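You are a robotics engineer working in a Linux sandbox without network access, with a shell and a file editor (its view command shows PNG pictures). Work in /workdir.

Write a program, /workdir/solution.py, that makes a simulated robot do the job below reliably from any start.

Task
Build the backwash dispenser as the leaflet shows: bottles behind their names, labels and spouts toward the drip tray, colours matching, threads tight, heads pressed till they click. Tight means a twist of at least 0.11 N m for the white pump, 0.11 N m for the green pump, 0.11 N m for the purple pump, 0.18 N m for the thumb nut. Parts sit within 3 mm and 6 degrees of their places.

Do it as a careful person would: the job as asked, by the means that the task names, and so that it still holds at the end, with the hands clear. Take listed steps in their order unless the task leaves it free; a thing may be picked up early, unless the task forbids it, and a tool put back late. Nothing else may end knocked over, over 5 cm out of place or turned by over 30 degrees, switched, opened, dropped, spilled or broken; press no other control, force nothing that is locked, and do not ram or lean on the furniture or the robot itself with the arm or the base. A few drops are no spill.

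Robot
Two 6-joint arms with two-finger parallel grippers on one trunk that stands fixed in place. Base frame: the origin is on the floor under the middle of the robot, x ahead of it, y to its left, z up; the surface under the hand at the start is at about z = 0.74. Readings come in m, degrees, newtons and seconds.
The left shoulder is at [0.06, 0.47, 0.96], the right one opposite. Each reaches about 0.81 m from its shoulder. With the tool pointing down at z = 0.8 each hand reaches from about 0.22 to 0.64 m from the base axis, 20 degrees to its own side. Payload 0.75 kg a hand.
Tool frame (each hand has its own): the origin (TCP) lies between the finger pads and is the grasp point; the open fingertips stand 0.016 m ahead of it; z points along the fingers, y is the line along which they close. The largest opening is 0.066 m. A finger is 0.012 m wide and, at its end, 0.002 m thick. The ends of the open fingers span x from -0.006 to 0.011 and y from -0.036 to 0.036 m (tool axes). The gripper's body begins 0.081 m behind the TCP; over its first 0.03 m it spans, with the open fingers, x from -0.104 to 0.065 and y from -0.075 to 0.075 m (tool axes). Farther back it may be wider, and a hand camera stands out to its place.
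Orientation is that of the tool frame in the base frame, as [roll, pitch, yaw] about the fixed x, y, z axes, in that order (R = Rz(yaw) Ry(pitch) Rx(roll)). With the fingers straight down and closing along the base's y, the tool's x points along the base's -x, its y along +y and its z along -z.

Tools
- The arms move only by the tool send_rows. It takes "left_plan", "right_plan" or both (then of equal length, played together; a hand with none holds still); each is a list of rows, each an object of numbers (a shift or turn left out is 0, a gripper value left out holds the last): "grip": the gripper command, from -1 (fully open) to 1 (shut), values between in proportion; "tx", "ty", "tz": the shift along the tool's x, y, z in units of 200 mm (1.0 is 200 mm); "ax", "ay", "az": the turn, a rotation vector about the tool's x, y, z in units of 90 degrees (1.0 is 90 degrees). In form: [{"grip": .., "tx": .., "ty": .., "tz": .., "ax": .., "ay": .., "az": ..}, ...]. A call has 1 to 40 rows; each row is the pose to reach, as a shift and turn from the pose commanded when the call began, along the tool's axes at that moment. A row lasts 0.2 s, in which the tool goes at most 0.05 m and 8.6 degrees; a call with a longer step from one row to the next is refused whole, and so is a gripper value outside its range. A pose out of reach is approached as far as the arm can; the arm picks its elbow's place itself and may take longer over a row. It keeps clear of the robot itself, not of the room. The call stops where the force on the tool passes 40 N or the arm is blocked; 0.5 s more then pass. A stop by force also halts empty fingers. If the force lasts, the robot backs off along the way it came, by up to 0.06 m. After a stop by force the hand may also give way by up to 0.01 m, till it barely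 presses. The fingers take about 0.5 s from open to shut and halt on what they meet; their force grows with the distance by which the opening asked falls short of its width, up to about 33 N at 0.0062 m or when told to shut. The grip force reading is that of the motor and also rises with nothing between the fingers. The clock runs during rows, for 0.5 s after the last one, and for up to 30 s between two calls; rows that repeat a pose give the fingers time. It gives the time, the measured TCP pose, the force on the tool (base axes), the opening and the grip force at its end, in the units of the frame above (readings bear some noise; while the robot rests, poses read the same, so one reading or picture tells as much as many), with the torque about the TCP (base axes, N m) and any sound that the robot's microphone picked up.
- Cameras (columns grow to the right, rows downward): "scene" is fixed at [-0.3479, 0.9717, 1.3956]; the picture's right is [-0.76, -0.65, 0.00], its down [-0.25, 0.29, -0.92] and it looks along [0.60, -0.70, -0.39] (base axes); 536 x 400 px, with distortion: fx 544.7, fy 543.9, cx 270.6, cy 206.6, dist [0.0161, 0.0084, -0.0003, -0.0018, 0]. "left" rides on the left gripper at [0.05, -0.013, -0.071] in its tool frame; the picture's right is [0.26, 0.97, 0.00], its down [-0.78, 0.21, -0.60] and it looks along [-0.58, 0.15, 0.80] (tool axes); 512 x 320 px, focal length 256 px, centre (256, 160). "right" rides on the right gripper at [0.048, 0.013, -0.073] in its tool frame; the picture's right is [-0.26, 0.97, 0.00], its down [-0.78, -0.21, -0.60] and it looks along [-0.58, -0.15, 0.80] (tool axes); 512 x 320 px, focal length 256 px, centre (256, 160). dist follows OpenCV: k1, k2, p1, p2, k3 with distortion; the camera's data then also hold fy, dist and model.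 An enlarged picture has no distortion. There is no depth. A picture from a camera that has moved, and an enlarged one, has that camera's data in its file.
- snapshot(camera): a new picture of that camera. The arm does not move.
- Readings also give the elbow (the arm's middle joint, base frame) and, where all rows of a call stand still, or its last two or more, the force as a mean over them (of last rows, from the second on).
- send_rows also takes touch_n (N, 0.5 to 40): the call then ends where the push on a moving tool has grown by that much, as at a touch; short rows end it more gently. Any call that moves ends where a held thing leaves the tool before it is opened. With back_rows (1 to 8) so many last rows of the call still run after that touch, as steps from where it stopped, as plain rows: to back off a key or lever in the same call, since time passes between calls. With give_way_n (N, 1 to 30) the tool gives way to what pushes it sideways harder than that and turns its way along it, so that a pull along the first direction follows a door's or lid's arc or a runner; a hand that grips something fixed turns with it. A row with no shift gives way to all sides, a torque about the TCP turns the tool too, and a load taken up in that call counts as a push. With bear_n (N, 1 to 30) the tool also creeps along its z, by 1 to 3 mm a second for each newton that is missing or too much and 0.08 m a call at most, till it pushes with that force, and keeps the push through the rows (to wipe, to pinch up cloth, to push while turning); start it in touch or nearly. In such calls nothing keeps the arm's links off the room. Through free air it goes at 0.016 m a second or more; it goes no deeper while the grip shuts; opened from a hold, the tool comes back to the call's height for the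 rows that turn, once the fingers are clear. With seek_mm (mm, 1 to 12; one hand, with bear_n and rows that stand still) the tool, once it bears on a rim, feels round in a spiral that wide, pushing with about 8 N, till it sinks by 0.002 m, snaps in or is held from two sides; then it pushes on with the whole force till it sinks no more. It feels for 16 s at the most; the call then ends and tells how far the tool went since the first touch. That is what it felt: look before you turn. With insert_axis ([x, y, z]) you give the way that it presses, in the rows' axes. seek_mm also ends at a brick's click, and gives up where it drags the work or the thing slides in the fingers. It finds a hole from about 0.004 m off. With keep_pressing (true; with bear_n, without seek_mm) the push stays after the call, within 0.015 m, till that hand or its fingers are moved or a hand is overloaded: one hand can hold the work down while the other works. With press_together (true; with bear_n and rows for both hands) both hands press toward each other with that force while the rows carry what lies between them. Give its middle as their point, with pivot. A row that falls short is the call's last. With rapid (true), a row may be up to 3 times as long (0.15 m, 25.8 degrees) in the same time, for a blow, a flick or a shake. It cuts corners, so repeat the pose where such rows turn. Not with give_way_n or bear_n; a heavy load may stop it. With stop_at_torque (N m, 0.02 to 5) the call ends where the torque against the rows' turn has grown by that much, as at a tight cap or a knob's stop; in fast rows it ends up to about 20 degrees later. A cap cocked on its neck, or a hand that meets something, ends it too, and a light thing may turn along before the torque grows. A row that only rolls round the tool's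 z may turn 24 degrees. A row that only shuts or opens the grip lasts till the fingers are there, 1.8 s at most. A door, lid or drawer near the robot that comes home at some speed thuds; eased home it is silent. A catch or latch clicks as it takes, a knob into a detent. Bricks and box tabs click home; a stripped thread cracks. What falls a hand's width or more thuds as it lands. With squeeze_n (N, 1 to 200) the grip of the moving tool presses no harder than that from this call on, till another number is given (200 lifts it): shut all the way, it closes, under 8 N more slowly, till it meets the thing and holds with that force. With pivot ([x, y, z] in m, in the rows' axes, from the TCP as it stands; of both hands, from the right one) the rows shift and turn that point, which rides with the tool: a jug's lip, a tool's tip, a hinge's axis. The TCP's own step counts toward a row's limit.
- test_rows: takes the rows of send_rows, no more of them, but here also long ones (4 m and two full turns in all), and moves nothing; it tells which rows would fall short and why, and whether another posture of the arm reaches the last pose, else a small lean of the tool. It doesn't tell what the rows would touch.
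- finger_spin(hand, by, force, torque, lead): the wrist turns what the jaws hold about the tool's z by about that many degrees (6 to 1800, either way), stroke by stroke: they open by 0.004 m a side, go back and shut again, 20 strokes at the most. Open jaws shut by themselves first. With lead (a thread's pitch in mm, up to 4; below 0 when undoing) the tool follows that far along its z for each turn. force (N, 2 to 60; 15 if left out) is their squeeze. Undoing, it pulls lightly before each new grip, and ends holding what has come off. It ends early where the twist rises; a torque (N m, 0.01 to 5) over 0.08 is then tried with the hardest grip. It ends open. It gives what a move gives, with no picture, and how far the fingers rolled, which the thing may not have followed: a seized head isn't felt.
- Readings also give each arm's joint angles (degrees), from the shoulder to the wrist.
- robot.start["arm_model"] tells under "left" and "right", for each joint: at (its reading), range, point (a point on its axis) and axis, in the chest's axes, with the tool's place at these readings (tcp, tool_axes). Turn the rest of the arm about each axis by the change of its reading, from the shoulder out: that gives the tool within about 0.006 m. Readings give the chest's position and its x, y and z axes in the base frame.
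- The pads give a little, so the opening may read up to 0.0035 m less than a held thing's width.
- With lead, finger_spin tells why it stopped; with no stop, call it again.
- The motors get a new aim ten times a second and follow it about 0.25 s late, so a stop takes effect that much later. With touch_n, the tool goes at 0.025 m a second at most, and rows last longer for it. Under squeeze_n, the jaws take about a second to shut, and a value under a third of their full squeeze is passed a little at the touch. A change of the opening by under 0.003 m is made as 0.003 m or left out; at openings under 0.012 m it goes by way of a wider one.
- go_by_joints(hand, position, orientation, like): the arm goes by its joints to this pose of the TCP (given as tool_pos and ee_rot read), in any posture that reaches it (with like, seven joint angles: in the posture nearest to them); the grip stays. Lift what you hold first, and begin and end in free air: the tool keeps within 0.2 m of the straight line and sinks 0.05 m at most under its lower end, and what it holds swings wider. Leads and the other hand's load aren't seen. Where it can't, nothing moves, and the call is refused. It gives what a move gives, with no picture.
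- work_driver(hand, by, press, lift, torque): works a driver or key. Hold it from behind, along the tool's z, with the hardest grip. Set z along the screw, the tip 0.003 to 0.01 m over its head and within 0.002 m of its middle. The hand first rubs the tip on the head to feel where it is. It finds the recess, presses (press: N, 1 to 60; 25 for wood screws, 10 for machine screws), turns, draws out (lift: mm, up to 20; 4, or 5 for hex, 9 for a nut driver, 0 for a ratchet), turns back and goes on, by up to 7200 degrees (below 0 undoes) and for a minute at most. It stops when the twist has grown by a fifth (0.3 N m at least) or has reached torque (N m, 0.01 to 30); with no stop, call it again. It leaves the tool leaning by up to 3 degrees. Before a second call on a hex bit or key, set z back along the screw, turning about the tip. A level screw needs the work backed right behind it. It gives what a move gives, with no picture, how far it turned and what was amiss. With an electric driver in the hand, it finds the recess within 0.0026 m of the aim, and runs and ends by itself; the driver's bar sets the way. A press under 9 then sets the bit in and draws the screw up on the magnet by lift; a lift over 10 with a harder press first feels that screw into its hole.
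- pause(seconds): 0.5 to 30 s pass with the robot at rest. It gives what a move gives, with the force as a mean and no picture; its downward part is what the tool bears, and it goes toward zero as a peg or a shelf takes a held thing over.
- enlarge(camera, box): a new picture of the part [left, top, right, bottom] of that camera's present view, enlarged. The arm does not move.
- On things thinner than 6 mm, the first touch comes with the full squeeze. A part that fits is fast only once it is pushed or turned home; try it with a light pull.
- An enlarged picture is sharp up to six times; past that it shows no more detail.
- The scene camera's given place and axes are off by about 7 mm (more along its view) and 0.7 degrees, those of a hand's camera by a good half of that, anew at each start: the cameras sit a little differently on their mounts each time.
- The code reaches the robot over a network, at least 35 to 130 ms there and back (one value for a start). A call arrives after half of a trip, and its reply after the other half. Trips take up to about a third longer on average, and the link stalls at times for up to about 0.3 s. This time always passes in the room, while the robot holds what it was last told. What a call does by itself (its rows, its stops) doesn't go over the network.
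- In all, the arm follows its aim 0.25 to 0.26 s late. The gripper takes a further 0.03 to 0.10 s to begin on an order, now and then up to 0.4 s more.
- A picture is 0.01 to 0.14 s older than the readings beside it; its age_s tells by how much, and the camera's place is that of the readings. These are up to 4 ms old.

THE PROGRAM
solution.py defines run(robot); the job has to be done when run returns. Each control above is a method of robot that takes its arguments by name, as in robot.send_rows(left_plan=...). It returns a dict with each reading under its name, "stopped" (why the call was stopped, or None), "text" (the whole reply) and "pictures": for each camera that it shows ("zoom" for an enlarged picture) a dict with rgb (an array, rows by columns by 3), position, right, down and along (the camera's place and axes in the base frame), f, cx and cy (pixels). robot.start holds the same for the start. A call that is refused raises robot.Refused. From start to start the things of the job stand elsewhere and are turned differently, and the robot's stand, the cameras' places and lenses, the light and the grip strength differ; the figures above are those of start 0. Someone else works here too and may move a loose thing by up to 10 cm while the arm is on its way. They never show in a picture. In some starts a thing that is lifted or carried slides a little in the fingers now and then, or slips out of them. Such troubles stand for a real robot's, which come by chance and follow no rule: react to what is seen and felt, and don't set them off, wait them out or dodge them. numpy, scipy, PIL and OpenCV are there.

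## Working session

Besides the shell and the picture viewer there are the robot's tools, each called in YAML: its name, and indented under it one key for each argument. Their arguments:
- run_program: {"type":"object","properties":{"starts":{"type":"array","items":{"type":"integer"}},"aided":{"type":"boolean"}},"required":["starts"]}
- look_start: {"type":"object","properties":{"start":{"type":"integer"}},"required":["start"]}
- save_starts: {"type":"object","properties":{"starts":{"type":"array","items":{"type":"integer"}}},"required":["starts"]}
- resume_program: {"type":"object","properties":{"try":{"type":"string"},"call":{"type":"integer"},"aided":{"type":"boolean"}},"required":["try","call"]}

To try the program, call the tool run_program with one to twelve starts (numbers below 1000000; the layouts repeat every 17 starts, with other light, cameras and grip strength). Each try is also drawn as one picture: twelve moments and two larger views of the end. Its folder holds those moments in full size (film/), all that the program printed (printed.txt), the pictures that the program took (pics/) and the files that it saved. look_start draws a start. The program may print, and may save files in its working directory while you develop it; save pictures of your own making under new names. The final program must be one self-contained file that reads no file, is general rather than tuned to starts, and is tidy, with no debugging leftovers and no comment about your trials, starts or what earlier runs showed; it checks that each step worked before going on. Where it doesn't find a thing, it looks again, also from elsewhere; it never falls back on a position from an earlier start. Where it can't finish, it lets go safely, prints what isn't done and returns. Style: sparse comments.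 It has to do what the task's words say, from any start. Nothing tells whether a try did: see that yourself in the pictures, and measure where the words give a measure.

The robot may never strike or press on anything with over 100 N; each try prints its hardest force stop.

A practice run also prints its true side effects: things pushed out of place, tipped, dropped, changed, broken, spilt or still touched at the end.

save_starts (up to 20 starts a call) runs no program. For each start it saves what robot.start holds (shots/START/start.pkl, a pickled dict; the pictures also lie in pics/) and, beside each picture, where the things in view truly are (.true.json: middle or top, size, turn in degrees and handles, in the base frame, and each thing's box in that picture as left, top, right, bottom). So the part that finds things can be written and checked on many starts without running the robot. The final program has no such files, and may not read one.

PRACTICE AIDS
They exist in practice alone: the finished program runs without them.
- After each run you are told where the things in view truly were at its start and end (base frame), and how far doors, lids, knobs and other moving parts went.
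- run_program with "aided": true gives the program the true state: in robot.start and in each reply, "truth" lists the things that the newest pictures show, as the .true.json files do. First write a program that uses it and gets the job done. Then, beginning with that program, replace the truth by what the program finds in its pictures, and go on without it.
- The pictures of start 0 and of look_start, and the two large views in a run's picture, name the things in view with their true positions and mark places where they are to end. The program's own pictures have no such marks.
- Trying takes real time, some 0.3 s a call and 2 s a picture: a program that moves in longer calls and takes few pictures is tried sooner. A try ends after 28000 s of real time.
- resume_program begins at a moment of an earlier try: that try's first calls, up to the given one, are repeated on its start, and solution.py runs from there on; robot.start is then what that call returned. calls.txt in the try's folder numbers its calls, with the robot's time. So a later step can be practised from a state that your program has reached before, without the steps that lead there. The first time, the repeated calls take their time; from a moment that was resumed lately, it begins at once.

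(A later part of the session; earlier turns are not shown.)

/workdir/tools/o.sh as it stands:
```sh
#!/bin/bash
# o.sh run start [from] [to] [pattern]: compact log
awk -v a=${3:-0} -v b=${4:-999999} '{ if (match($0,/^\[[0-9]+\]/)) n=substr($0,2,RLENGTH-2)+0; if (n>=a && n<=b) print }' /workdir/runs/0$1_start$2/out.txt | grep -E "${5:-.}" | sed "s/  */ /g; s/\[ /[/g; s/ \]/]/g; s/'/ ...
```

```bash
cd /workdir; for s in 220 224 227 228 236; do echo "== $s"; W=150 tools/o.sh 51 $s 0 99999 "PRINT|Error|examine|recheck .*tray|STEP (fit|mis)|stopped" | head -22; done
```

```text
== 220
[106] recheck (True, tray, False, [343.4 -140. 739.9] yaw 168.7 tilt 0.1)
[129] PRINT MISPLACE [440.8 2.6 782.4] yaw 147.6 tilt 0.5 [500.8 13.6 752.] yaw -179.6 tilt 0.0
[132] STEP misplace (tray,) True ([0.438, 0.002, 0.761], [0.74, 0.783], -120.0, 10) clock 213.9 real 182
[270] examine (False, grid)
[270] PRINT Trouble: the grid does not sit right.
[279] examine (False, tray)
[305] recheck (True, tray, False, [502.4 6.4 753.8] yaw -178.6 tilt 6.5)
[313] examine (False, tray)
[317] recheck (True, tray, False, [501.6 7.9 754.] yaw -179.2 tilt 6.2)
[338] PRINT Trouble: the tray does not show in the fingers.
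[353] recheck (False, tray, True, [339. -176.3 740.] yaw 0.3 tilt 0.0)
[486] PRINT Trouble: cannot find: [tray].
[506] examine (False, tray)
[510] recheck (True, tray, False, [501.2 6. 753.3] yaw -179.5 tilt 3.5)
[522] recheck (True, tray, False, [498.4 17.3 750.3] yaw -179.4 tilt 6.4)
[534] recheck (True, tray, False, [500.4 21.7 756.5] yaw -179.7 tilt 2.7)
[546] recheck (True, tray, False, [501.1 21.2 757.1] yaw -179.9 tilt 2.9)
[558] recheck (True, tray, False, [496.6 21.1 753.2] yaw -178.7 tilt 3.2)
[570] PRINT Trouble: the tray cannot be picked up.
[578] examine (False, tray)
[581] recheck (True, tray, False, [494.4 5.4 748.8] yaw -180.0 tilt 12.5)
[588] * send_rows stopped in row 9 (right hand): the held thing left the tool; the commanded pose is now the None
== 224
[109] recheck (True, tray, False, [388.8 -148.8 740.] yaw 178.4 tilt 0.1)
[135] PRINT MISPLACE [464.7 -41.8 778.8] yaw -167.4 tilt 0.0 [501.4 -30. 752.] yaw 177.0 tilt 0.0
[138] STEP misplace (tray,) True ([0.457, -0.039, 0.762], [0.742, 0.782], -80.0, 14) clock 209.8 real 188
[216] examine (False, grid)
[216] PRINT Trouble: the grid does not sit right.
[226] examine (False, tray)
[249] recheck (True, tray, False, [500. -36.4 752.1] yaw 176.8 tilt 4.1)
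[257] examine (False, tray)
[261] recheck (True, tray, False, [499.4 -31.9 745.5] yaw 177.2 tilt 11.6)
[363] recheck (True, tray, True, [494.8 -30.1 743.2] yaw 176.2 tilt 5.4)
[377] recheck (True, tray, False, [495.7 -26. 751.7] yaw 173.7 tilt 9.2)
[388] recheck (True, tray, False, [503.3 -32.9 750.5] yaw 177.7 tilt 5.3)
[399] recheck (True, tray, False, [499.8 -40.6 756.] yaw 177.3 tilt 2.3)
[411] recheck (True, tray, False, [500.2 -40.9 754.7] yaw 177.3 tilt 3.8)
[421] PRINT Trouble: the tray cannot be picked up.
[431] examine (False, tray)
[435] recheck (True, tray, False, [497.7 -28.2 745.9] yaw 174.6 tilt 7.0)
[448] recheck (True, tray, False, [505.5 -31.4 756.3] yaw 177.0 tilt 0.9)
[460] recheck (True, tray, False, [500.4 -37. 754.7] yaw 177.3 tilt 3.9)
[471] recheck (True, tray, False, [500.2 -39.2 755.5] yaw 177.2 tilt 2.9)
[482] recheck (True, tray, False, [500.6 -38.1 754.5] yaw 177.4 tilt 4.2)
[491] PRINT Trouble: the tray cannot be picked up.
== 227
[139] recheck (True, tray, False, [307.8 -175. 740.] yaw 176.9 tilt 0.1)
[178] PRINT MISPLACE [415.8 -14.7 781.4] yaw 160.6 tilt 0.1 [463.7 -36.4 752.] yaw -178.6 tilt 0.0
[181] STEP misplace (tray,) True ([0.411, -0.017, 0.767], [0.757, 0.777], -108.0, 1) clock 240.5 real 221
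[269] * send_rows stopped in row 10 (right hand): the held thing left the tool; the commanded pose is now th None
[269] PRINT Trouble: the grid slipped out.
[281] examine (True, grid)
[281] STEP fit (grid,) True ([0.458, -0.039, 0.779], [0.752, 0.806], 93.0, 7) clock 370.3 real 357
== 228
[110] recheck (True, tray, False, [354.6 -159.1 740.] yaw 18.5 tilt 0.0)
[139] PRINT MISPLACE [484. -0.1 779.5] yaw -0.7 tilt 0.5 [510.2 1.2 752.] yaw -0.8 tilt 0.0
[142] STEP misplace (tray,) True ([0.478, 0.004, 0.767], [0.752, 0.781], -91.0, 15) clock 204.2 real 183
[216] examine (False, grid)
[216] PRINT Trouble: the grid does not sit right.
[225] examine (False, tray)
[263] recheck (True, tray, False, [488.4 2.3 746.6] yaw -2.8 tilt 6.9)
[271] examine (False, tray)
[274] recheck (True, tray, False, [487. 0.4 755.9] yaw -3.1 tilt 12.7)
[462] PRINT Trouble: cannot find: [grid].
[470] examine (True, tray)
[619] PRINT Trouble: cannot find: [grid].
[627] examine (True, tray)
[775] PRINT Trouble: cannot find: [grid].
[783] examine (True, tray)
[928] PRINT Trouble: cannot find: [grid].
[936] examine (True, tray)
[1084] PRINT Trouble: cannot find: [grid].
[1092] examine (True, tray)
[1240] PRINT Trouble: cannot find: [grid].
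[1240] STEP fit (grid,) False ([0.387, 0.131, 0.755], [0.73, 0.779], 89.0, 127) clock 2022.6 real 1621
[1240] PRINT Not done: fitting the grid, and the steps after it.
== 236
[94] recheck (True, tray, False, [357.5 -124.5 739.9] yaw 154.9 tilt 0.0)
[127] PRINT MISPLACE [477.6 5.4 783.3] yaw -171.2 tilt 0.5 [504.3 8.7 752.] yaw 175.0 tilt 0.0
[130] STEP misplace (tray,) True ([0.471, 0.006, 0.767], [0.746, 0.787], 98.0, 14) clock 227.4 real 215
[365] examine (False, grid)
[365] PRINT Trouble: the grid does not sit right.
[374] examine (False, tray)
[396] recheck (True, tray, False, [499.6 10. 745.6] yaw 173.0 tilt 5.0)
[404] examine (False, tray)
[408] recheck (True, tray, False, [499.6 1.7 744.3] yaw 175.0 tilt 13.1)
[415] * send_rows stopped in row 6 (right hand): the held thing left the tool; the commanded pose is now the None
[415] PRINT Trouble: the tray slipped out.
[426] examine (False, tray)
[430] recheck (True, tray, False, [496.8 4.7 745.] yaw 174.8 tilt 7.0)
[445] recheck (True, tray, False, [495.3 8.7 751.] yaw 173.4 tilt 8.4)
[459] recheck (True, tray, False, [504.2 0.2 754.6] yaw 175.5 tilt 3.9)
[471] recheck (True, tray, False, [502.7 1.9 755.8] yaw 175.0 tilt 3.8)
[482] recheck (True, tray, False, [504.2 2.8 754.1] yaw 175.5 tilt 4.8)
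[491] PRINT Trouble: the tray cannot be picked up.
[501] examine (False, tray)
[504] recheck (True, tray, False, [504.3 1.2 754.2] yaw 175.2 tilt 3.9)
[517] recheck (True, tray, False, [503.4 -1.8 756.6] yaw 175.0 tilt 3.5)
[528] recheck (True, tray, False, [503.7 -0.4 756.1] yaw 175.2 tilt 4.1)
```

```bash
cd /workdir; sed -n '/^class Fit/,/^def /p' src/d_fit.py; cat tools/replay.py; W=170 tools/o.sh 51 227 255 281 | cut -c1-170 | tail -12; python tools/w.py 3 1 1.6 1 runs/051_start220/p0030[45]*.pkl runs/051_start224/p00249*.pkl runs/051_start227/p002{79,80,81}*.pkl
```

```text
class Fit:
    """Moves the free nodes (node: prior covariance) till the bodies' edges meet those in the pictures."""

    def __init__(self, pics, bodies, free, others=(), reach=4.0, priors=None, pairs=None):
        self.nodes = list(free)
        priors = {**{node: node.rel for node in free}, **(priors or {})}
        others = list(dict.fromkeys([*bodies, *others]))
        P = np.zeros((6 * len(free),) * 2)
        for i, node in enumerate(free):
            P[6 * i:6 * i + 6, 6 * i:6 * i + 6] = np.linalg.inv(free[node])
        self.H = P
        for span, blurs in ((reach, np.geomspace(reach / 2, 0.4, 7)), (1.5, (0.4, 0.3, 0.2, 0.2, 0.2))):
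            tracks = [Track(pic, body, others, span) for pic, body in pairs or itertools.product(pics, bodies)]
            self.tracks = [t for t in tracks if len(t.local)]
            for blur in blurs if free else ():
                H = P
                b = P @ np.concatenate([twist(inv(node.rel) @ priors[node]) for node in free])
                for track in self.tracks:
                    dH, db = track.equations(self.nodes, blur)
                    H, b = H + dH, b + db
                for node, d in zip(free, np.linalg.solve(H, b).reshape(-1, 6)):
                    node.rel = node.rel @ untwist(d)
                self.H = H
        self.seen, self.found = {}, {}
        for track in self.tracks:
            hit = np.minimum(track.match(0.35)[4] / 0.4, 1)
            self.seen[track.body] = self.seen.get(track.body, 0) + track.weight.sum()
            self.found[track.body] = self.found.get(track.body, 0) + balanced(track.weight, track.n) @ hit

    def score(self, body):
        """The share of the body's visible edges that the pictures bear out."""
        return self.found.get(body, 0) / (self.seen.get(body, 0) + 1.0)

    def cov(self, node):
        i = 6 * self.nodes.index(node)
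        return np.linalg.inv(self.H)[i:i + 6, i:i + 6]


def edge_maps(pic, level):
"""exec: replays logged sight() calls"""
import sys,re; sys.path.insert(0,'/workdir/tools')
from common import *; load(*'abcdefghijkl'); exec(open('/workdir/tools/data.py').read())
def sights(dirs):
    for d in dirs:
        kind=None
        for l in open(d+'/out.txt'):
            m=re.match(r'\[(\d+)\] (sight|plan ==== (?:white |green |purple )?(\w+))',l)
            if m and m[3]: kind=m[3]
            elif m: yield d,int(m[1]),kind
W0=Job(FakeRobot(0))
def set_arm(w,p):
    a=w.arms[p['arm']=='right']; a.q=p['q']; a.hand.rel=p['H']; a.camera.rel=p['mount']; a.gap=p['gap']; a.fingers.shape=finger_shape(round(float(a.gap)),0.8); a.trust_sight=lambda:None
    def picture(box=None):
        pic=Picture(p,a.camera); h=pic.hues.reshape(-1,3); h=h[h[:,2]>np.percentile(h[:,2],60)]; pic.classify(np.median(h[:,:2],axis=0)); return pic
    a.picture=picture; a.held=None; return a
def set_things(w,p):
    w.things=[Part(k,T,c) for k,c,T in p['things']]; w.stand,w.leaflet=w.things[:2]; w.parts=[b for b in w.things[2:] if b.kind!='rest']; w.bench=w.stand.T; w.names.parent=w.stand
    nuts=w.all('nut')
    if len(nuts)==2 and nuts[0].p[1]<nuts[1].p[1]: w.parts.remove(nuts[0]); w.parts.append(nuts[0])
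    for b in w.parts:
        if b.kind=='bottle' and b.colour: b.shape=SHAPES['labelled']
        if b.kind in RISE and norm(b.p-w.place(b)[:3,3])<.012: b.attach(w.stand)
def stage_sight(d,n,kind):
    w=W0; z=glob.glob(d+'/p%05dz.pkl'%n); k=n-len(z); own,obs=read(d+'/p%05dw.pkl'%k),read(d+'/p%05dw.pkl'%(k-1))
    arm,other=set_arm(w,own),set_arm(w,obs); set_things(w,own); Z=[read(f) for f in z]
    other.enlarge=lambda *a:[Picture(p,other.camera) for p in Z]
    if own['held']:
        part=w.things[own['held']]; w.hold(arm,part)
    else: part=min(w.all(kind),key=lambda b:norm(b.middle-apply(arm.hand.T,(0,0,.06))))
    if part.kind=='nut' and norm((part.p-w.place(part)[:3,3])[:2])>.1: b=w.all('nut')[0]; w.parts.remove(b); w.parts.append(b)
    goal=min(w.goals(part),key=lambda T:norm(rvec(inv(T)@part.T)))
    truth=[t for p in [own,obs]+Z for t in p['truth'] or []]
    return w,arm,part,w.seat(part,goal),truth
def error(w,part,truth):
    T=[t for t in truth if kind_of(t['name'])==part.kind and part.colour in (None,colour_of(t['name']))]; S=[t for t in truth if 'stand' in t['name']]
    if not T or not S: return None
    t=min(T,key=lambda t:norm(t['centre']-part.middle)); P=frame(w.stand.T,(*S[0]['centre'][:2],TABLE))@inv(w.stand.T)@part.T
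    return np.r_[(apply(P,part.shape.middle)-t['centre'])/MM,tilt_of(P)-t['tilt']]
def world_at(run,start,n):
    """the world as at a wide picture"""
    d='/workdir/runs/%03d_start%d/'%(run,start); w=W0; p=read(d+'p%05dw.pkl'%n)
    S=pickle.load(open([f for f in sorted(glob.glob(d+'state*.pkl')) if int(f[-9:-4])<=max(n,int(min(glob.glob(d+"state*.pkl"))[-9:-4]))][-1],'rb'))
    for a,(_,mount,v) in zip(w.arms,S['arms']): a.errors,a.view,a.camera.rel,a.fix=v['errors'],v['view'],mount,np.zeros(6)
    arm=set_arm(w,p); set_things(w,p); vars(w).update(S['world']); o=w.other(arm); o.q=o.parking; o.hand.rel=o.pose(o.q); o.held=None; w.parked=[o]
    if p['held']: w.hold(arm,w.things[p['held']])
    return w,arm
[268] sight [-1.87 1.74 8.16 6.87 0.57 -0.13] sc 0.90 F [-2.9 -2.3 8.1] err [0.2 0.4 0.2] tilt 7
[269] * send_rows stopped in row 10 (right hand): the held thing left the tool; the commanded pose is now th None
[269] PRINT Trouble: the grid slipped out.
[269] send < follow < slide < enter < install < fit < attempt
[276] find_stand (left, 0.73, [0.12 0.51 1.09] mm [-0.26 0.2 0.06] deg, [487.7 -35.8 740.] yaw 1.4 tilt 0.0)
[278] find_stand (right, 0.63, [-2.7 -0.91 -2.35] mm [0.04 0.48 0.36] deg, [487.7 -35.8 740.] yaw 1.4 tilt 0.0)
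[281] sight [-3.21 -4.27 1.55 2.49 1.12 1.88] sc 0.63 F [-4.8 3.1 0.5] err [-0.2 -0.2 -6.3] tilt 7
[281] examine (True, grid)
[281] STEP fit (grid,) True ([0.458, -0.039, 0.779], [0.752, 0.806], 93.0, 7) clock 370.3 real 357
[281] checkpoint 281
[281] STEP return_holder True () clock 370.3 real 357
[281] checkpoint 281
```

View /workdir/tmp/a.png

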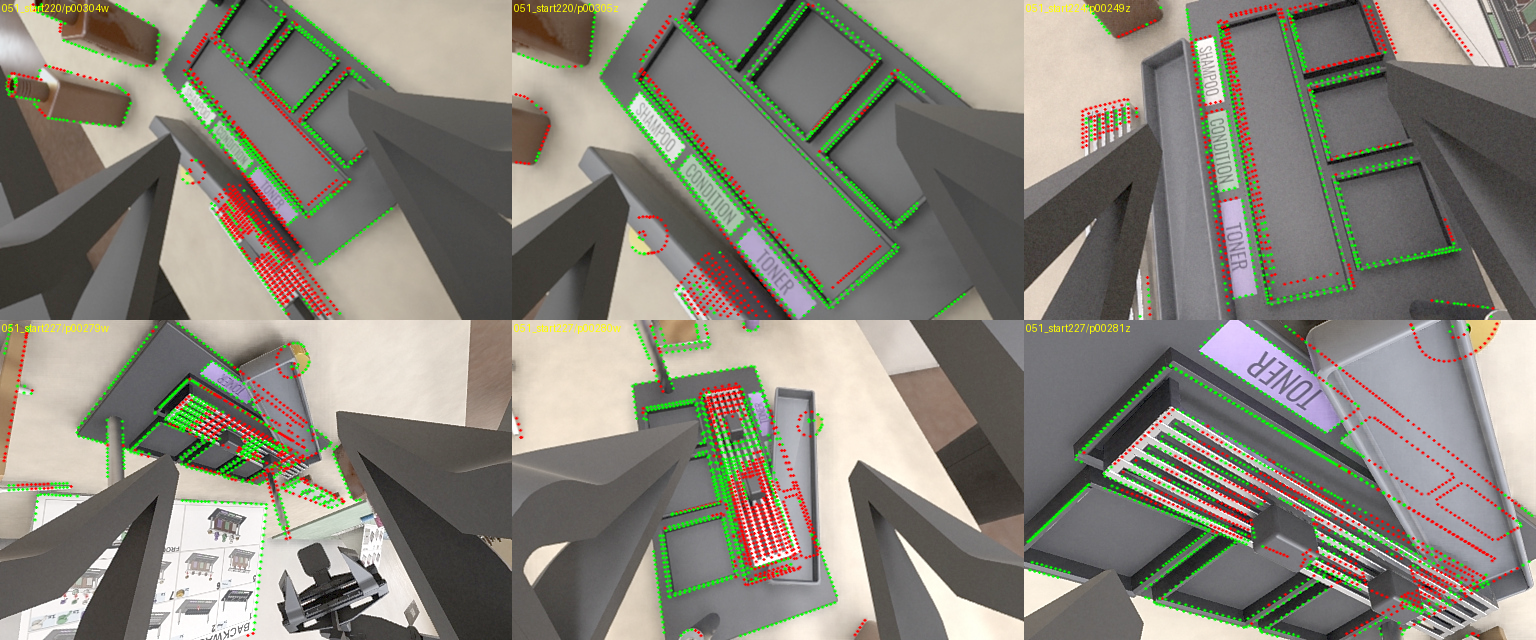

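```bash
cd /workdir && wc -l src/*.py && cat src/h_find.py
```

```text
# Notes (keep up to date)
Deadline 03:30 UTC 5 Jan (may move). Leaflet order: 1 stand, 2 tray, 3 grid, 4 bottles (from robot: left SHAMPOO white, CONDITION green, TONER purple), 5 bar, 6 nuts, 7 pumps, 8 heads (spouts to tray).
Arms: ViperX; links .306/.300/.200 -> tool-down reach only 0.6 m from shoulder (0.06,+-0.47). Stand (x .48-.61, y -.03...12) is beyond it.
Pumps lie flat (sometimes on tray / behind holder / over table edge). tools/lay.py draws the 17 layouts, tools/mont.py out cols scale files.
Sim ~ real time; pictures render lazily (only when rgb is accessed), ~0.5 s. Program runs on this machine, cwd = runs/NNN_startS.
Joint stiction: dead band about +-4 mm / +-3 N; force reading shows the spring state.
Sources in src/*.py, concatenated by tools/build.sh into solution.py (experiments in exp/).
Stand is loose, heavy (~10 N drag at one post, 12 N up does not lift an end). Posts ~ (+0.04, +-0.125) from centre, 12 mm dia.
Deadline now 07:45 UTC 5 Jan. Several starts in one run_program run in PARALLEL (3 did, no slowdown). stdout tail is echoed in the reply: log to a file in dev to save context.
runs/005_start{2,5,9}/p*.pkl = close-up pictures (dict rgb,position,right,down,along,f,cx,cy,truth,read) for measuring geometry. src/base0.py = throw-away experiment lib (fk/ik verified).
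   131 src/a_math.py
   167 src/b_shape.py
   101 src/base0.py
   185 src/c_models.py
   304 src/d_fit.py
   314 src/e_arm.py
   342 src/f_plan.py
   170 src/g_world.py
   345 src/h_find.py
   225 src/i_hands.py
   261 src/j_clear.py
   238 src/k_fit.py
   198 src/l_job.py
  2981 total


# ---------------------------------------------------------------- finding things

# For each kind: the tint of its bulk, that patch's height, least width and greatest distance from the middle (mm),
# and the step and period of the turns to try.
LOOKS = dict(holder=(WOOD, 105, 18, 90, 6, 180), bottle=(AMBER, 70, 25, 45, 10, 90),
             bar=(WHITE, 22, 20, 130, 3, 180), tray=(DARK, 10, 25, 95, 4, 180), grid=(WHITE | DARK, 12, 20, 95, 4, 180),
             pump=(OWN, 20, 13, 16, 6, 360), head=(OWN, 14, 12, 12, 12, 360), nut=(BRASS, 12, 10, 14, 360, 360))
SMALL, ROUND = ('pump', 'head', 'nut'), ('pump', 'nut')
OVERTURNED = {kind: shift(z=z * MM) @ turn(EX, 180) for kind, z in dict(nut=21.6, head=31, bottle=95).items()}
GUTTER = shift(-7 * MM, 0, 40 * MM) @ turn(EY, 44) @ shift(z=-4 * MM)
LABELS = dict(white=((-0.04, 0.07), 0.055), green=((-0.29, -0.15), 0.15), purple=((0.13, 0.5), 0.22))


def grounded(shape, T):
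    return shift(z=-apply(T, shape.corners)[:, 2].min()) @ T


def restings(part):
    """How a thing may lie, with its bulk over the origin."""
    if part.kind == 'pump':
        lying = [(17, 83), (17, 91), (17, 101), (29, 76)] + part.fallen * [(19, 114), (22, 128), (26, 143)]
        return [shift(z=z * MM) @ turn(EY, tilt) @ shift(z=-10 * MM) for z, tilt in lying]
    sides = dict(bottle=[turn(EY, tilt) for tilt in (76, 90, 106)], nut=[turn(EY, tilt) for tilt in (39, 90, 180)],
                 head=[turn(EY, -19), turn(EX, 180)] + [turn(EX, 83 * k) @ turn(EZ, 13 * k) for k in (-1, 1)])
    bulk = shift(z=-part.shape.middle[2])
    return ([shift(z=z * MM) for z in ((14, 0) if part.kind == 'bar' else (0,))]
            + [grounded(part.shape, T @ bulk) for T in part.fallen * sides.get(part.kind, [])])


def lattice(*reaches):
    """Shifts of up to some mm along each axis."""
    return np.array(list(itertools.product(*[np.arange(-(r // 1.5), r // 1.5 + 1) for r in reaches]))) * 1.5 * MM


def looseness(part):
    spin = 0.01 if part.kind in ROUND else 5
    return spread(4, (5, 5, spin)) if part.kind == 'pump' or part.fallen else spread((4, 4, 0.2), (0.1, 0.1, spin))


def overlap(a, b):
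    """How deep two bodies reach into each other, in mm."""
    if norm(a.middle - b.middle) > a.shape.radius + b.shape.radius + 0.01:
        return -10.0
    return -min(u.shape.distance(apply(inv(u.T) @ v.T, v.shape.points)).min() for u, v in ((a, b), (b, a))) / MM


def silhouette(pic, bodies):
    mask = np.zeros(pic.size[::-1], np.uint8)
    for body in bodies:
        for hull in body.shape.hulls:
            X = apply(body.T, hull)
            if pic.local(X)[:, 2].max() > 0:
                cv2.fillConvexPoly(mask, cv2.convexHull(np.clip(pic.project(X), -3e4, 3e4).astype(np.int32)), 1)
    return cv2.dilate(mask, np.ones((7, 7))) > 0


class World(Bearings):
    """Knows where the things are; self.things holds those that are found."""

    def __init__(self, robot):
        super().__init__(robot)
        kinds = ['holder', 'bottle', 'bottle', 'bottle', 'tray', 'grid', 'bar', 'nut', 'nut']
        self.parts = [Part(kind, np.eye(4)) for kind in kinds]
        self.parts += [Part(kind, np.eye(4), colour) for colour in reversed(TINTS) for kind in ('pump', 'head')]
        self.names = Node(np.eye(4), self.stand, SHAPES['names'])
        self.rough = set()

    def all(self, kind, colour=None):
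        return [part for part in self.parts if part.kind == kind and colour in (None, part.colour)]

    def missing(self):
        return [part for part in self.parts if part not in self.things]

    def loose(self):
        return [part for part in self.parts if part in self.things and not part.parent]

    def assembly(self):
        return [b for b in self.things if self.stand in b.chain()]

    def solids(self, part):
        return [b for b in self.things if b is not part and b.kind not in ('leaflet', 'rest')]

    def seeds(self, arm, wide, part):
        """Places where the picture shows enough of the part's colour and no known thing accounts for it."""
        tint, height, width, reach = LOOKS[part.kind][:4]
        beneath = ['stand', 'tray', 'holder'] * (part.kind in SMALL)
        if part.fallen and not tint & DARK:
            beneath += ['stand', 'tray', 'grid', 'rest'] + ['bar'] * (part.colour != 'white')
        beneath += ['pump', 'head'] * (part.kind == 'nut')
        known = [arm.fingers] + [self.names] * (not part.fallen) + [b for b in self.things if b.kind not in beneath]
        X = wide.lift(np.dstack(np.meshgrid(*map(np.arange, wide.size))), TABLE + height * MM)
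        mask = (wide.tints & (tint or TINTS[part.colour]) > 0) & ~silhouette(wide, known) & (self.inland(X) > -0.02)
        mask &= norm(X - wide.camera.p) < 0.6
        mask = cv2.morphologyEx(mask.astype(np.uint8), cv2.MORPH_CLOSE, np.ones((5, 5)))
        thick = 2 * cv2.distanceTransform(np.pad(mask, 1), cv2.DIST_L2, 3)[1:-1, 1:-1] * wide.local(X)[..., 2] / wide.f
        merit = np.where(thick > width * MM, np.minimum(thick / (width * MM), 2.2) + thick, 0)
        if part.colour == 'white':
            merit *= np.exp(2 * wide.shades[..., 2])
        for _ in range(3):
            if merit.max() > 0:
                seed = X.reshape(-1, 3)[merit.argmax()]
                merit[norm(X - seed) < max(1.3 * reach, 25) * MM] = 0
                yield seed
        if part.fallen and wide.inside(wide.project(np.r_[part.p[:2], TABLE])):
            yield np.r_[part.p[:2], TABLE + height * MM]

    def guesses(self, wide, part, seed):
        """Poses in which the part would show at the seed."""
        step, period = LOOKS[part.kind][4:]
        for z in (0, 11, 20, 30, 114) if part.fallen else (0,):
            p = np.r_[wide.lift(wide.project(seed), seed[2] + z * MM)[:2], TABLE + z * MM]
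            if not z or min(b.shape.distance(apply(inv(b.T), [p]))[0] for b in self.solids(part)) < part.shape.radius / 2:
                for T in restings(part):
                    yaws = range(0, period, step) if abs(T[2, 2]) > 0.99 else range(0, 360, min(step, 15))
                    yield from (flat(*p, yaw) @ T for yaw in yaws)

    def coloured(self, wide, part):
        """The share of the part that shows its colours; zero if the table or another part's colour shows instead."""
        X = apply(part.T, part.shape.spots)
        shown, tints = wide.shows(X, self.bodies(part)), wide.at(wide.tints, X)
        votes = {colour: (tints & tint > 0)[shown & (part.shape.tints == OWN)].sum() for colour, tint in TINTS.items()}
        bare = (tints == BARE)[shown].sum() > (0.3 if part.kind in ('grid', *SMALL) else 0.12) * shown.sum()
        if bare or max(votes.values()) > votes.get(part.colour, 0):
            return 0
        return (tints & part.tints > 0)[shown].sum() / max(shown.sum(), 1)

    def likeness(self, wide, part, fit):
        """How far edges and colours bear a part out; zero if they, or its place, speak against it."""
        colours = self.coloured(wide, part)
        in_view = wide.shows(apply(part.T, part.shape.edges[::4, :3]), self.bodies(part)).mean()
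        if fit.score(part) < 0.74 or colours < 0.35 or in_view < 0.5 or norm(part.middle - wide.camera.p) > 0.75:
            return 0
        pushed = [b for b in self.loose() if part.fallen and (part.kind not in SMALL or b.colour != part.colour)]
        sunk = max(overlap(part, b) / (3 if b in pushed else 1) for b in self.solids(part))
        buried = (TABLE - apply(part.T, part.shape.corners)[:, 2].min()) / MM
        if sunk > 8 or buried > 20 or self.inland(part.middle) < -0.07:
            return 0
        if part.kind == 'bar' and not part.fallen:
            rests = [b for b in self.things if b.kind == 'rest']
            on_rest = all((np.abs(apply(inv(b.T), part.p)[:2]) < (0.03, 0.1)).all() for b in rests)
            if on_rest != (part.p[2] > TABLE + 7 * MM):
                return 0
        return max(fit.score(part) + 0.3 * colours - 0.015 * part.fallen * max(abs(max(sunk, buried)) - 3, 0), 0)

    def in_gutter(self, arm, wide, bar):
        """Whether the bar has fallen between the grid's handles and the bottles, whose colours it mirrors there."""
        probe, others, found = Node(self.stand.T @ GUTTER, None, bar.shape), self.bodies(bar), []
        for span in (6, 3):
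            Fit([wide], self.assembly(), {arm.hand: spread(3, 0.3)}, others, span)
        for probe.T in sweep([wide], probe, [probe.T], apply(frame(probe.T), lattice(2, 120, 2)), others, 3):
            fit = Fit([wide], [probe], {probe: spread(1, 1)}, others, 2.5)
            found.append((fit.score(probe) * (fit.seen.get(probe, 0) > 45), probe.T))
        score, T = max(found, key=lambda f: f[0])
        if score > 0.8:
            bar.T = T
        return score > 0.8

    def locate(self, arm, wide, part, poses, reach):
        """Tries the poses, each slid by up to some mm, and keeps the best if the pictures bear it out."""
        if part.kind == 'bar' and part.fallen and self.in_gutter(arm, wide, part):
            return True
        others, hand, best = self.bodies(part), arm.hand.rel, (0, 0, part.T)
        found = search(wide, part, poses, reach, others, 2 if part.kind in SMALL else 4, 3)
        found = [T for score, T in found if score > max(0.3, found[0][0] - 0.08)]
        if not found:
            return False
        pics = arm.enlarge(wide, np.vstack([apply(T, part.shape.corners) for T in found])) or [wide]
        if part.kind not in SMALL:
            step = 1.5 * MM / norm(part.shape.corners[:, :2]).max() / DEG
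            poses = [about(apply(T, part.shape.middle), turn(EZ, k * step)) @ T for T in found for k in range(-4, 5)]
            found = [T for _, T in search(pics[0], part, poses, 9, others, 1.2, 4)]
        if part.fallen and part.kind in OVERTURNED:
            found += [T @ OVERTURNED[part.kind] for T in found]
            found += [about(apply(T, part.shape.middle), turn(axis, angle)) @ T
                      for T in found for axis in (EX, EY, EZ) for angle in pm(0.2 / part.shape.radius)]
        for part.T in found:
            for span in (6, 2.5):
                fit = Fit(pics, [part], {part: looseness(part), arm.hand: spread((1, 1, 2.5), 0.3)}, others, span,
                          {arm.hand: hand})
            likeness = self.likeness(wide, part, fit)
            best = max(best, (likeness * fit.seen.get(part, 0) ** (0.15 * part.fallen), likeness, part.T), key=lambda b: b[0])
            arm.hand.rel = hand
        _, likeness, part.T = best
        if likeness:
            whole = wide.shows(apply(part.T, part.shape.spots), [arm.fingers]).all()
            near = norm(wide.camera.p - part.middle) < 0.42
            (self.rough.discard if whole and near and likeness > 1.05 else self.rough.add)(part)
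        return likeness > 0

    def discover(self, arm, wide):
        failed = set()
        for part in self.missing():
            for seed in () if repr(part) in failed else self.seeds(arm, wide, part):
                if self.locate(arm, wide, part, list(self.guesses(wide, part, seed)), LOOKS[part.kind][3]):
                    self.rough.update(b for b in self.loose() if part.fallen and overlap(part, b) > -8)
                    self.things.append(part)
                    break
            else:
                failed.add(repr(part))
        self.read_labels(wide)

    def lose(self, part):
        self.things.remove(part)
        part.attach(None)
        if part.kind == 'bottle':
            part.shape, part.colour, part.faces = SHAPES['bottle'], None, {0, 1, 2, 3}

    def survey(self, near=None):
        """Looks over the bench, from ever new places, till nothing is missing."""
        X = apply(self.bench, [(x, y, 0.015) for x in np.arange(-0.26, 0.3, 0.03) for y in np.arange(-0.6, 0.61, 0.03)])

        def around(point):
            return np.exp(-(norm((X - point)[:, :2]) / 0.13) ** 2)
        weights = np.ones(len(X)) if near is None else 0.004 + around(near)
        for view in itertools.count():
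            missing = self.missing()
            if not missing or (view > 23 and missing == self.all('holder')):
                self.parts = [part for part in self.parts if part not in missing]
                self.floor = TABLE
                return
            if view == 32:
                raise Trouble(f'cannot find: {missing}')
            self.floor = TABLE + (0.13 if any(part.shape.hi[2] > 0.1 for part in missing) else 0.06)
            if view == 3 and near is not None:
                self.rough.update(p for p in self.loose() if norm((p.middle - near)[:2]) < 0.12)
            if view in (10, 20):
                weights = np.sqrt(weights)
                for part in missing:
                    part.fallen |= view > 10 and near is not None and part.kind != 'holder'
                for part in [p for p in self.loose() if view > 10 or p in self.rough]:
                    if self.missing() and not self.recheck(part):
                        weights, self.floor = weights + around(part.middle), TABLE + 0.13
            targets = X[self.chance.choice(len(X), 9, p=weights / weights.sum())]
            views = [(self.vantage(arm, X, weights * (0.6 if arm in self.parked else 1), targets,
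                                   (0.33 if view < 12 else 0.26,), self.things), arm) for arm in self.arms]
            (_, q), arm = max(views, key=lambda v: v[0][0])
            self.go(arm, q)
            wide = arm.picture()
            self.discover(arm, wide)
            c = wide.local(X)
            seen = arm.sees(c) * np.minimum(0.33 / norm(c), 1) ** 2
            weights *= 1 - seen * np.where(hidden(arm.camera.p, X, self.things), 0.35, 0.8)

    def view(self, part):
        """Takes a wide picture from where the part shows best."""
        X = apply(part.T, part.shape.middle + 1.25 * (part.shape.points[::7] - part.shape.middle))
        X[:, 2] = np.maximum(X[:, 2], TABLE + 0.01)
        far = 0.18 + part.shape.radius * 0.8
        targets = part.middle + self.chance.normal(0, (0.02, 0.02, 0), (2, 3))

        def wish(Q, C):
            """A new place, and not from straight above, where metal glares."""
            overhead = unit(C[:, :3, 3] - part.middle)[:, 2] > 0.93
            return np.minimum(0.7 + np.abs(Q - arm.q).max(1) / 100, np.where(overhead, 0.7, 1))
        views = []
        for arm in self.arms:
            views.append((self.vantage(arm, X, 0.85 if arm in self.parked else 1, targets, far * np.array([1, 1.3, 1.7]),
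                                       self.solids(part), far, wish), arm))
        (_, q), arm = max(views, key=lambda v: v[0][0])
        self.go(arm, q)
        return arm, arm.picture()

    def recheck(self, part):
        arm, wide = self.view(part)
        poses = [about(part.middle, turn(EZ, k * LOOKS[part.kind][4])) @ part.T for k in (-1, 0, 1)]
        if self.locate(arm, wide, part, poses, LOOKS[part.kind][3] * 0.6 + 20 if part in self.rough else 20):
            self.read_labels(wide)
            return True
        self.lose(part)
        self.discover(arm, wide)
        return False

    def inspect(self, part):
        """Looks closely at a part that lies on the bench, and for it if it is gone."""
        for _ in range(3):
            if part in self.things and self.recheck(part):
                return
            self.survey(part.middle)

    def regain(self):
        for part in self.missing():
            self.survey(part.middle)

    def label(self, bottle, face):
        """Points on the label if it is on this face, and the way the face looks."""
        F = bottle.T @ turn(EZ, 90 * face)
        return apply(F, np.array([(-27.5, y, z) for z in range(23, 75, 7) for y in range(-10, 11, 5)]) * MM), -F[:3, 0]

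    def read_labels(self, wide):
        bottles = [bottle for bottle in self.all('bottle') if bottle in self.things]
        for bottle in bottles:
            if bottle.shape is SHAPES['labelled']:
                continue
            probe = Node(bottle.T, None, bottle.shape)
            for span in (8, 3):
                fit = Fit([wide], [probe], {probe: spread((5, 5, 1), (0.3, 0.3, 1))}, self.bodies(bottle), span)
            for face in range(4) if fit.score(probe) > 0.6 else ():
                X, normal = self.label(probe, face)
                shown = wide.shows(X, self.bodies(bottle))
                if shown.mean() > 0.4 and unit(wide.camera.p - X.mean(0)) @ normal > 0.22:
                    shades = wide.at(wide.shades, X[shown])
                    r, b, _ = np.median(shades[shades[:, 2] >= np.median(shades[:, 2])], axis=0)
                    for colour, (hue, slack) in LABELS.items():
                        if norm(np.subtract((r, b), hue)) < slack and self.all('bottle', colour) in ([], [bottle]):
                            bottle.colour, bottle.faces, bottle.shape = colour, {face}, SHAPES['labelled']
                    sure = len(bottles) == 3 and norm(wide.camera.p - bottle.middle) < 0.4 and tilt_of(bottle.T) < 25
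                    if r > 0.03 and b < 0.05 and sure and len(bottle.faces) > 1:
                        bottle.faces.discard(face)
            if len(bottle.faces) == 1:
                bottle.T, bottle.faces = bottle.T @ turn(EZ, 90 * bottle.faces.pop()), {0}
        unread = [bottle for bottle in self.all('bottle') if not bottle.colour]
        if len(unread) == 1:
            unread[0].colour, = set(LABELS) - {bottle.colour for bottle in self.all('bottle')}

    def seek_label(self, bottle):
        """Looks at the faces not yet seen; tells whether the label is known after that."""
        for face in list(bottle.faces) * 2:
            if face in bottle.faces and not (bottle.colour and len(bottle.faces) == 1):
                X, normal = self.label(bottle, face)
                targets = X.mean(0) + self.chance.normal(0, 0.04, (4, 3))
                views = [(self.vantage(arm, X, 1 / len(X), targets, (0.17, 0.22, 0.3), self.things, 0.3,
                                       lambda Q, C: np.clip(unit(C[:, :3, 3] - X.mean(0)) @ normal - 0.25, 0, 0.3)), arm)
                         for arm in self.arms]
                (gain, q), arm = max(views, key=lambda v: v[0][0])
                if gain > 0.005:
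                    self.go(arm, q)
                    self.read_labels(arm.picture())
        return bottle.colour and len(bottle.faces) == 1

    def explore(self):
        for part in self.loose():
            self.lose(part)
        self.calibrate()
        self.bench = self.stand.T
        self.bounds = self.stand.p[1] - 0.55, self.stand.p[1] + 0.7
        self.survey()
        outermost = min(apply(part.T, part.shape.corners)[:, 1].min() for part in self.parts)
        self.bounds = min(self.bounds[0], outermost - 0.13), self.bounds[1]
        for part in self.parts:
            if part in self.rough:
                self.inspect(part)
        bar, = self.all('bar')
        self.things.append(Part('rest', flat(*bar.p[:2], TABLE, yaw_of(bar.T))))
```

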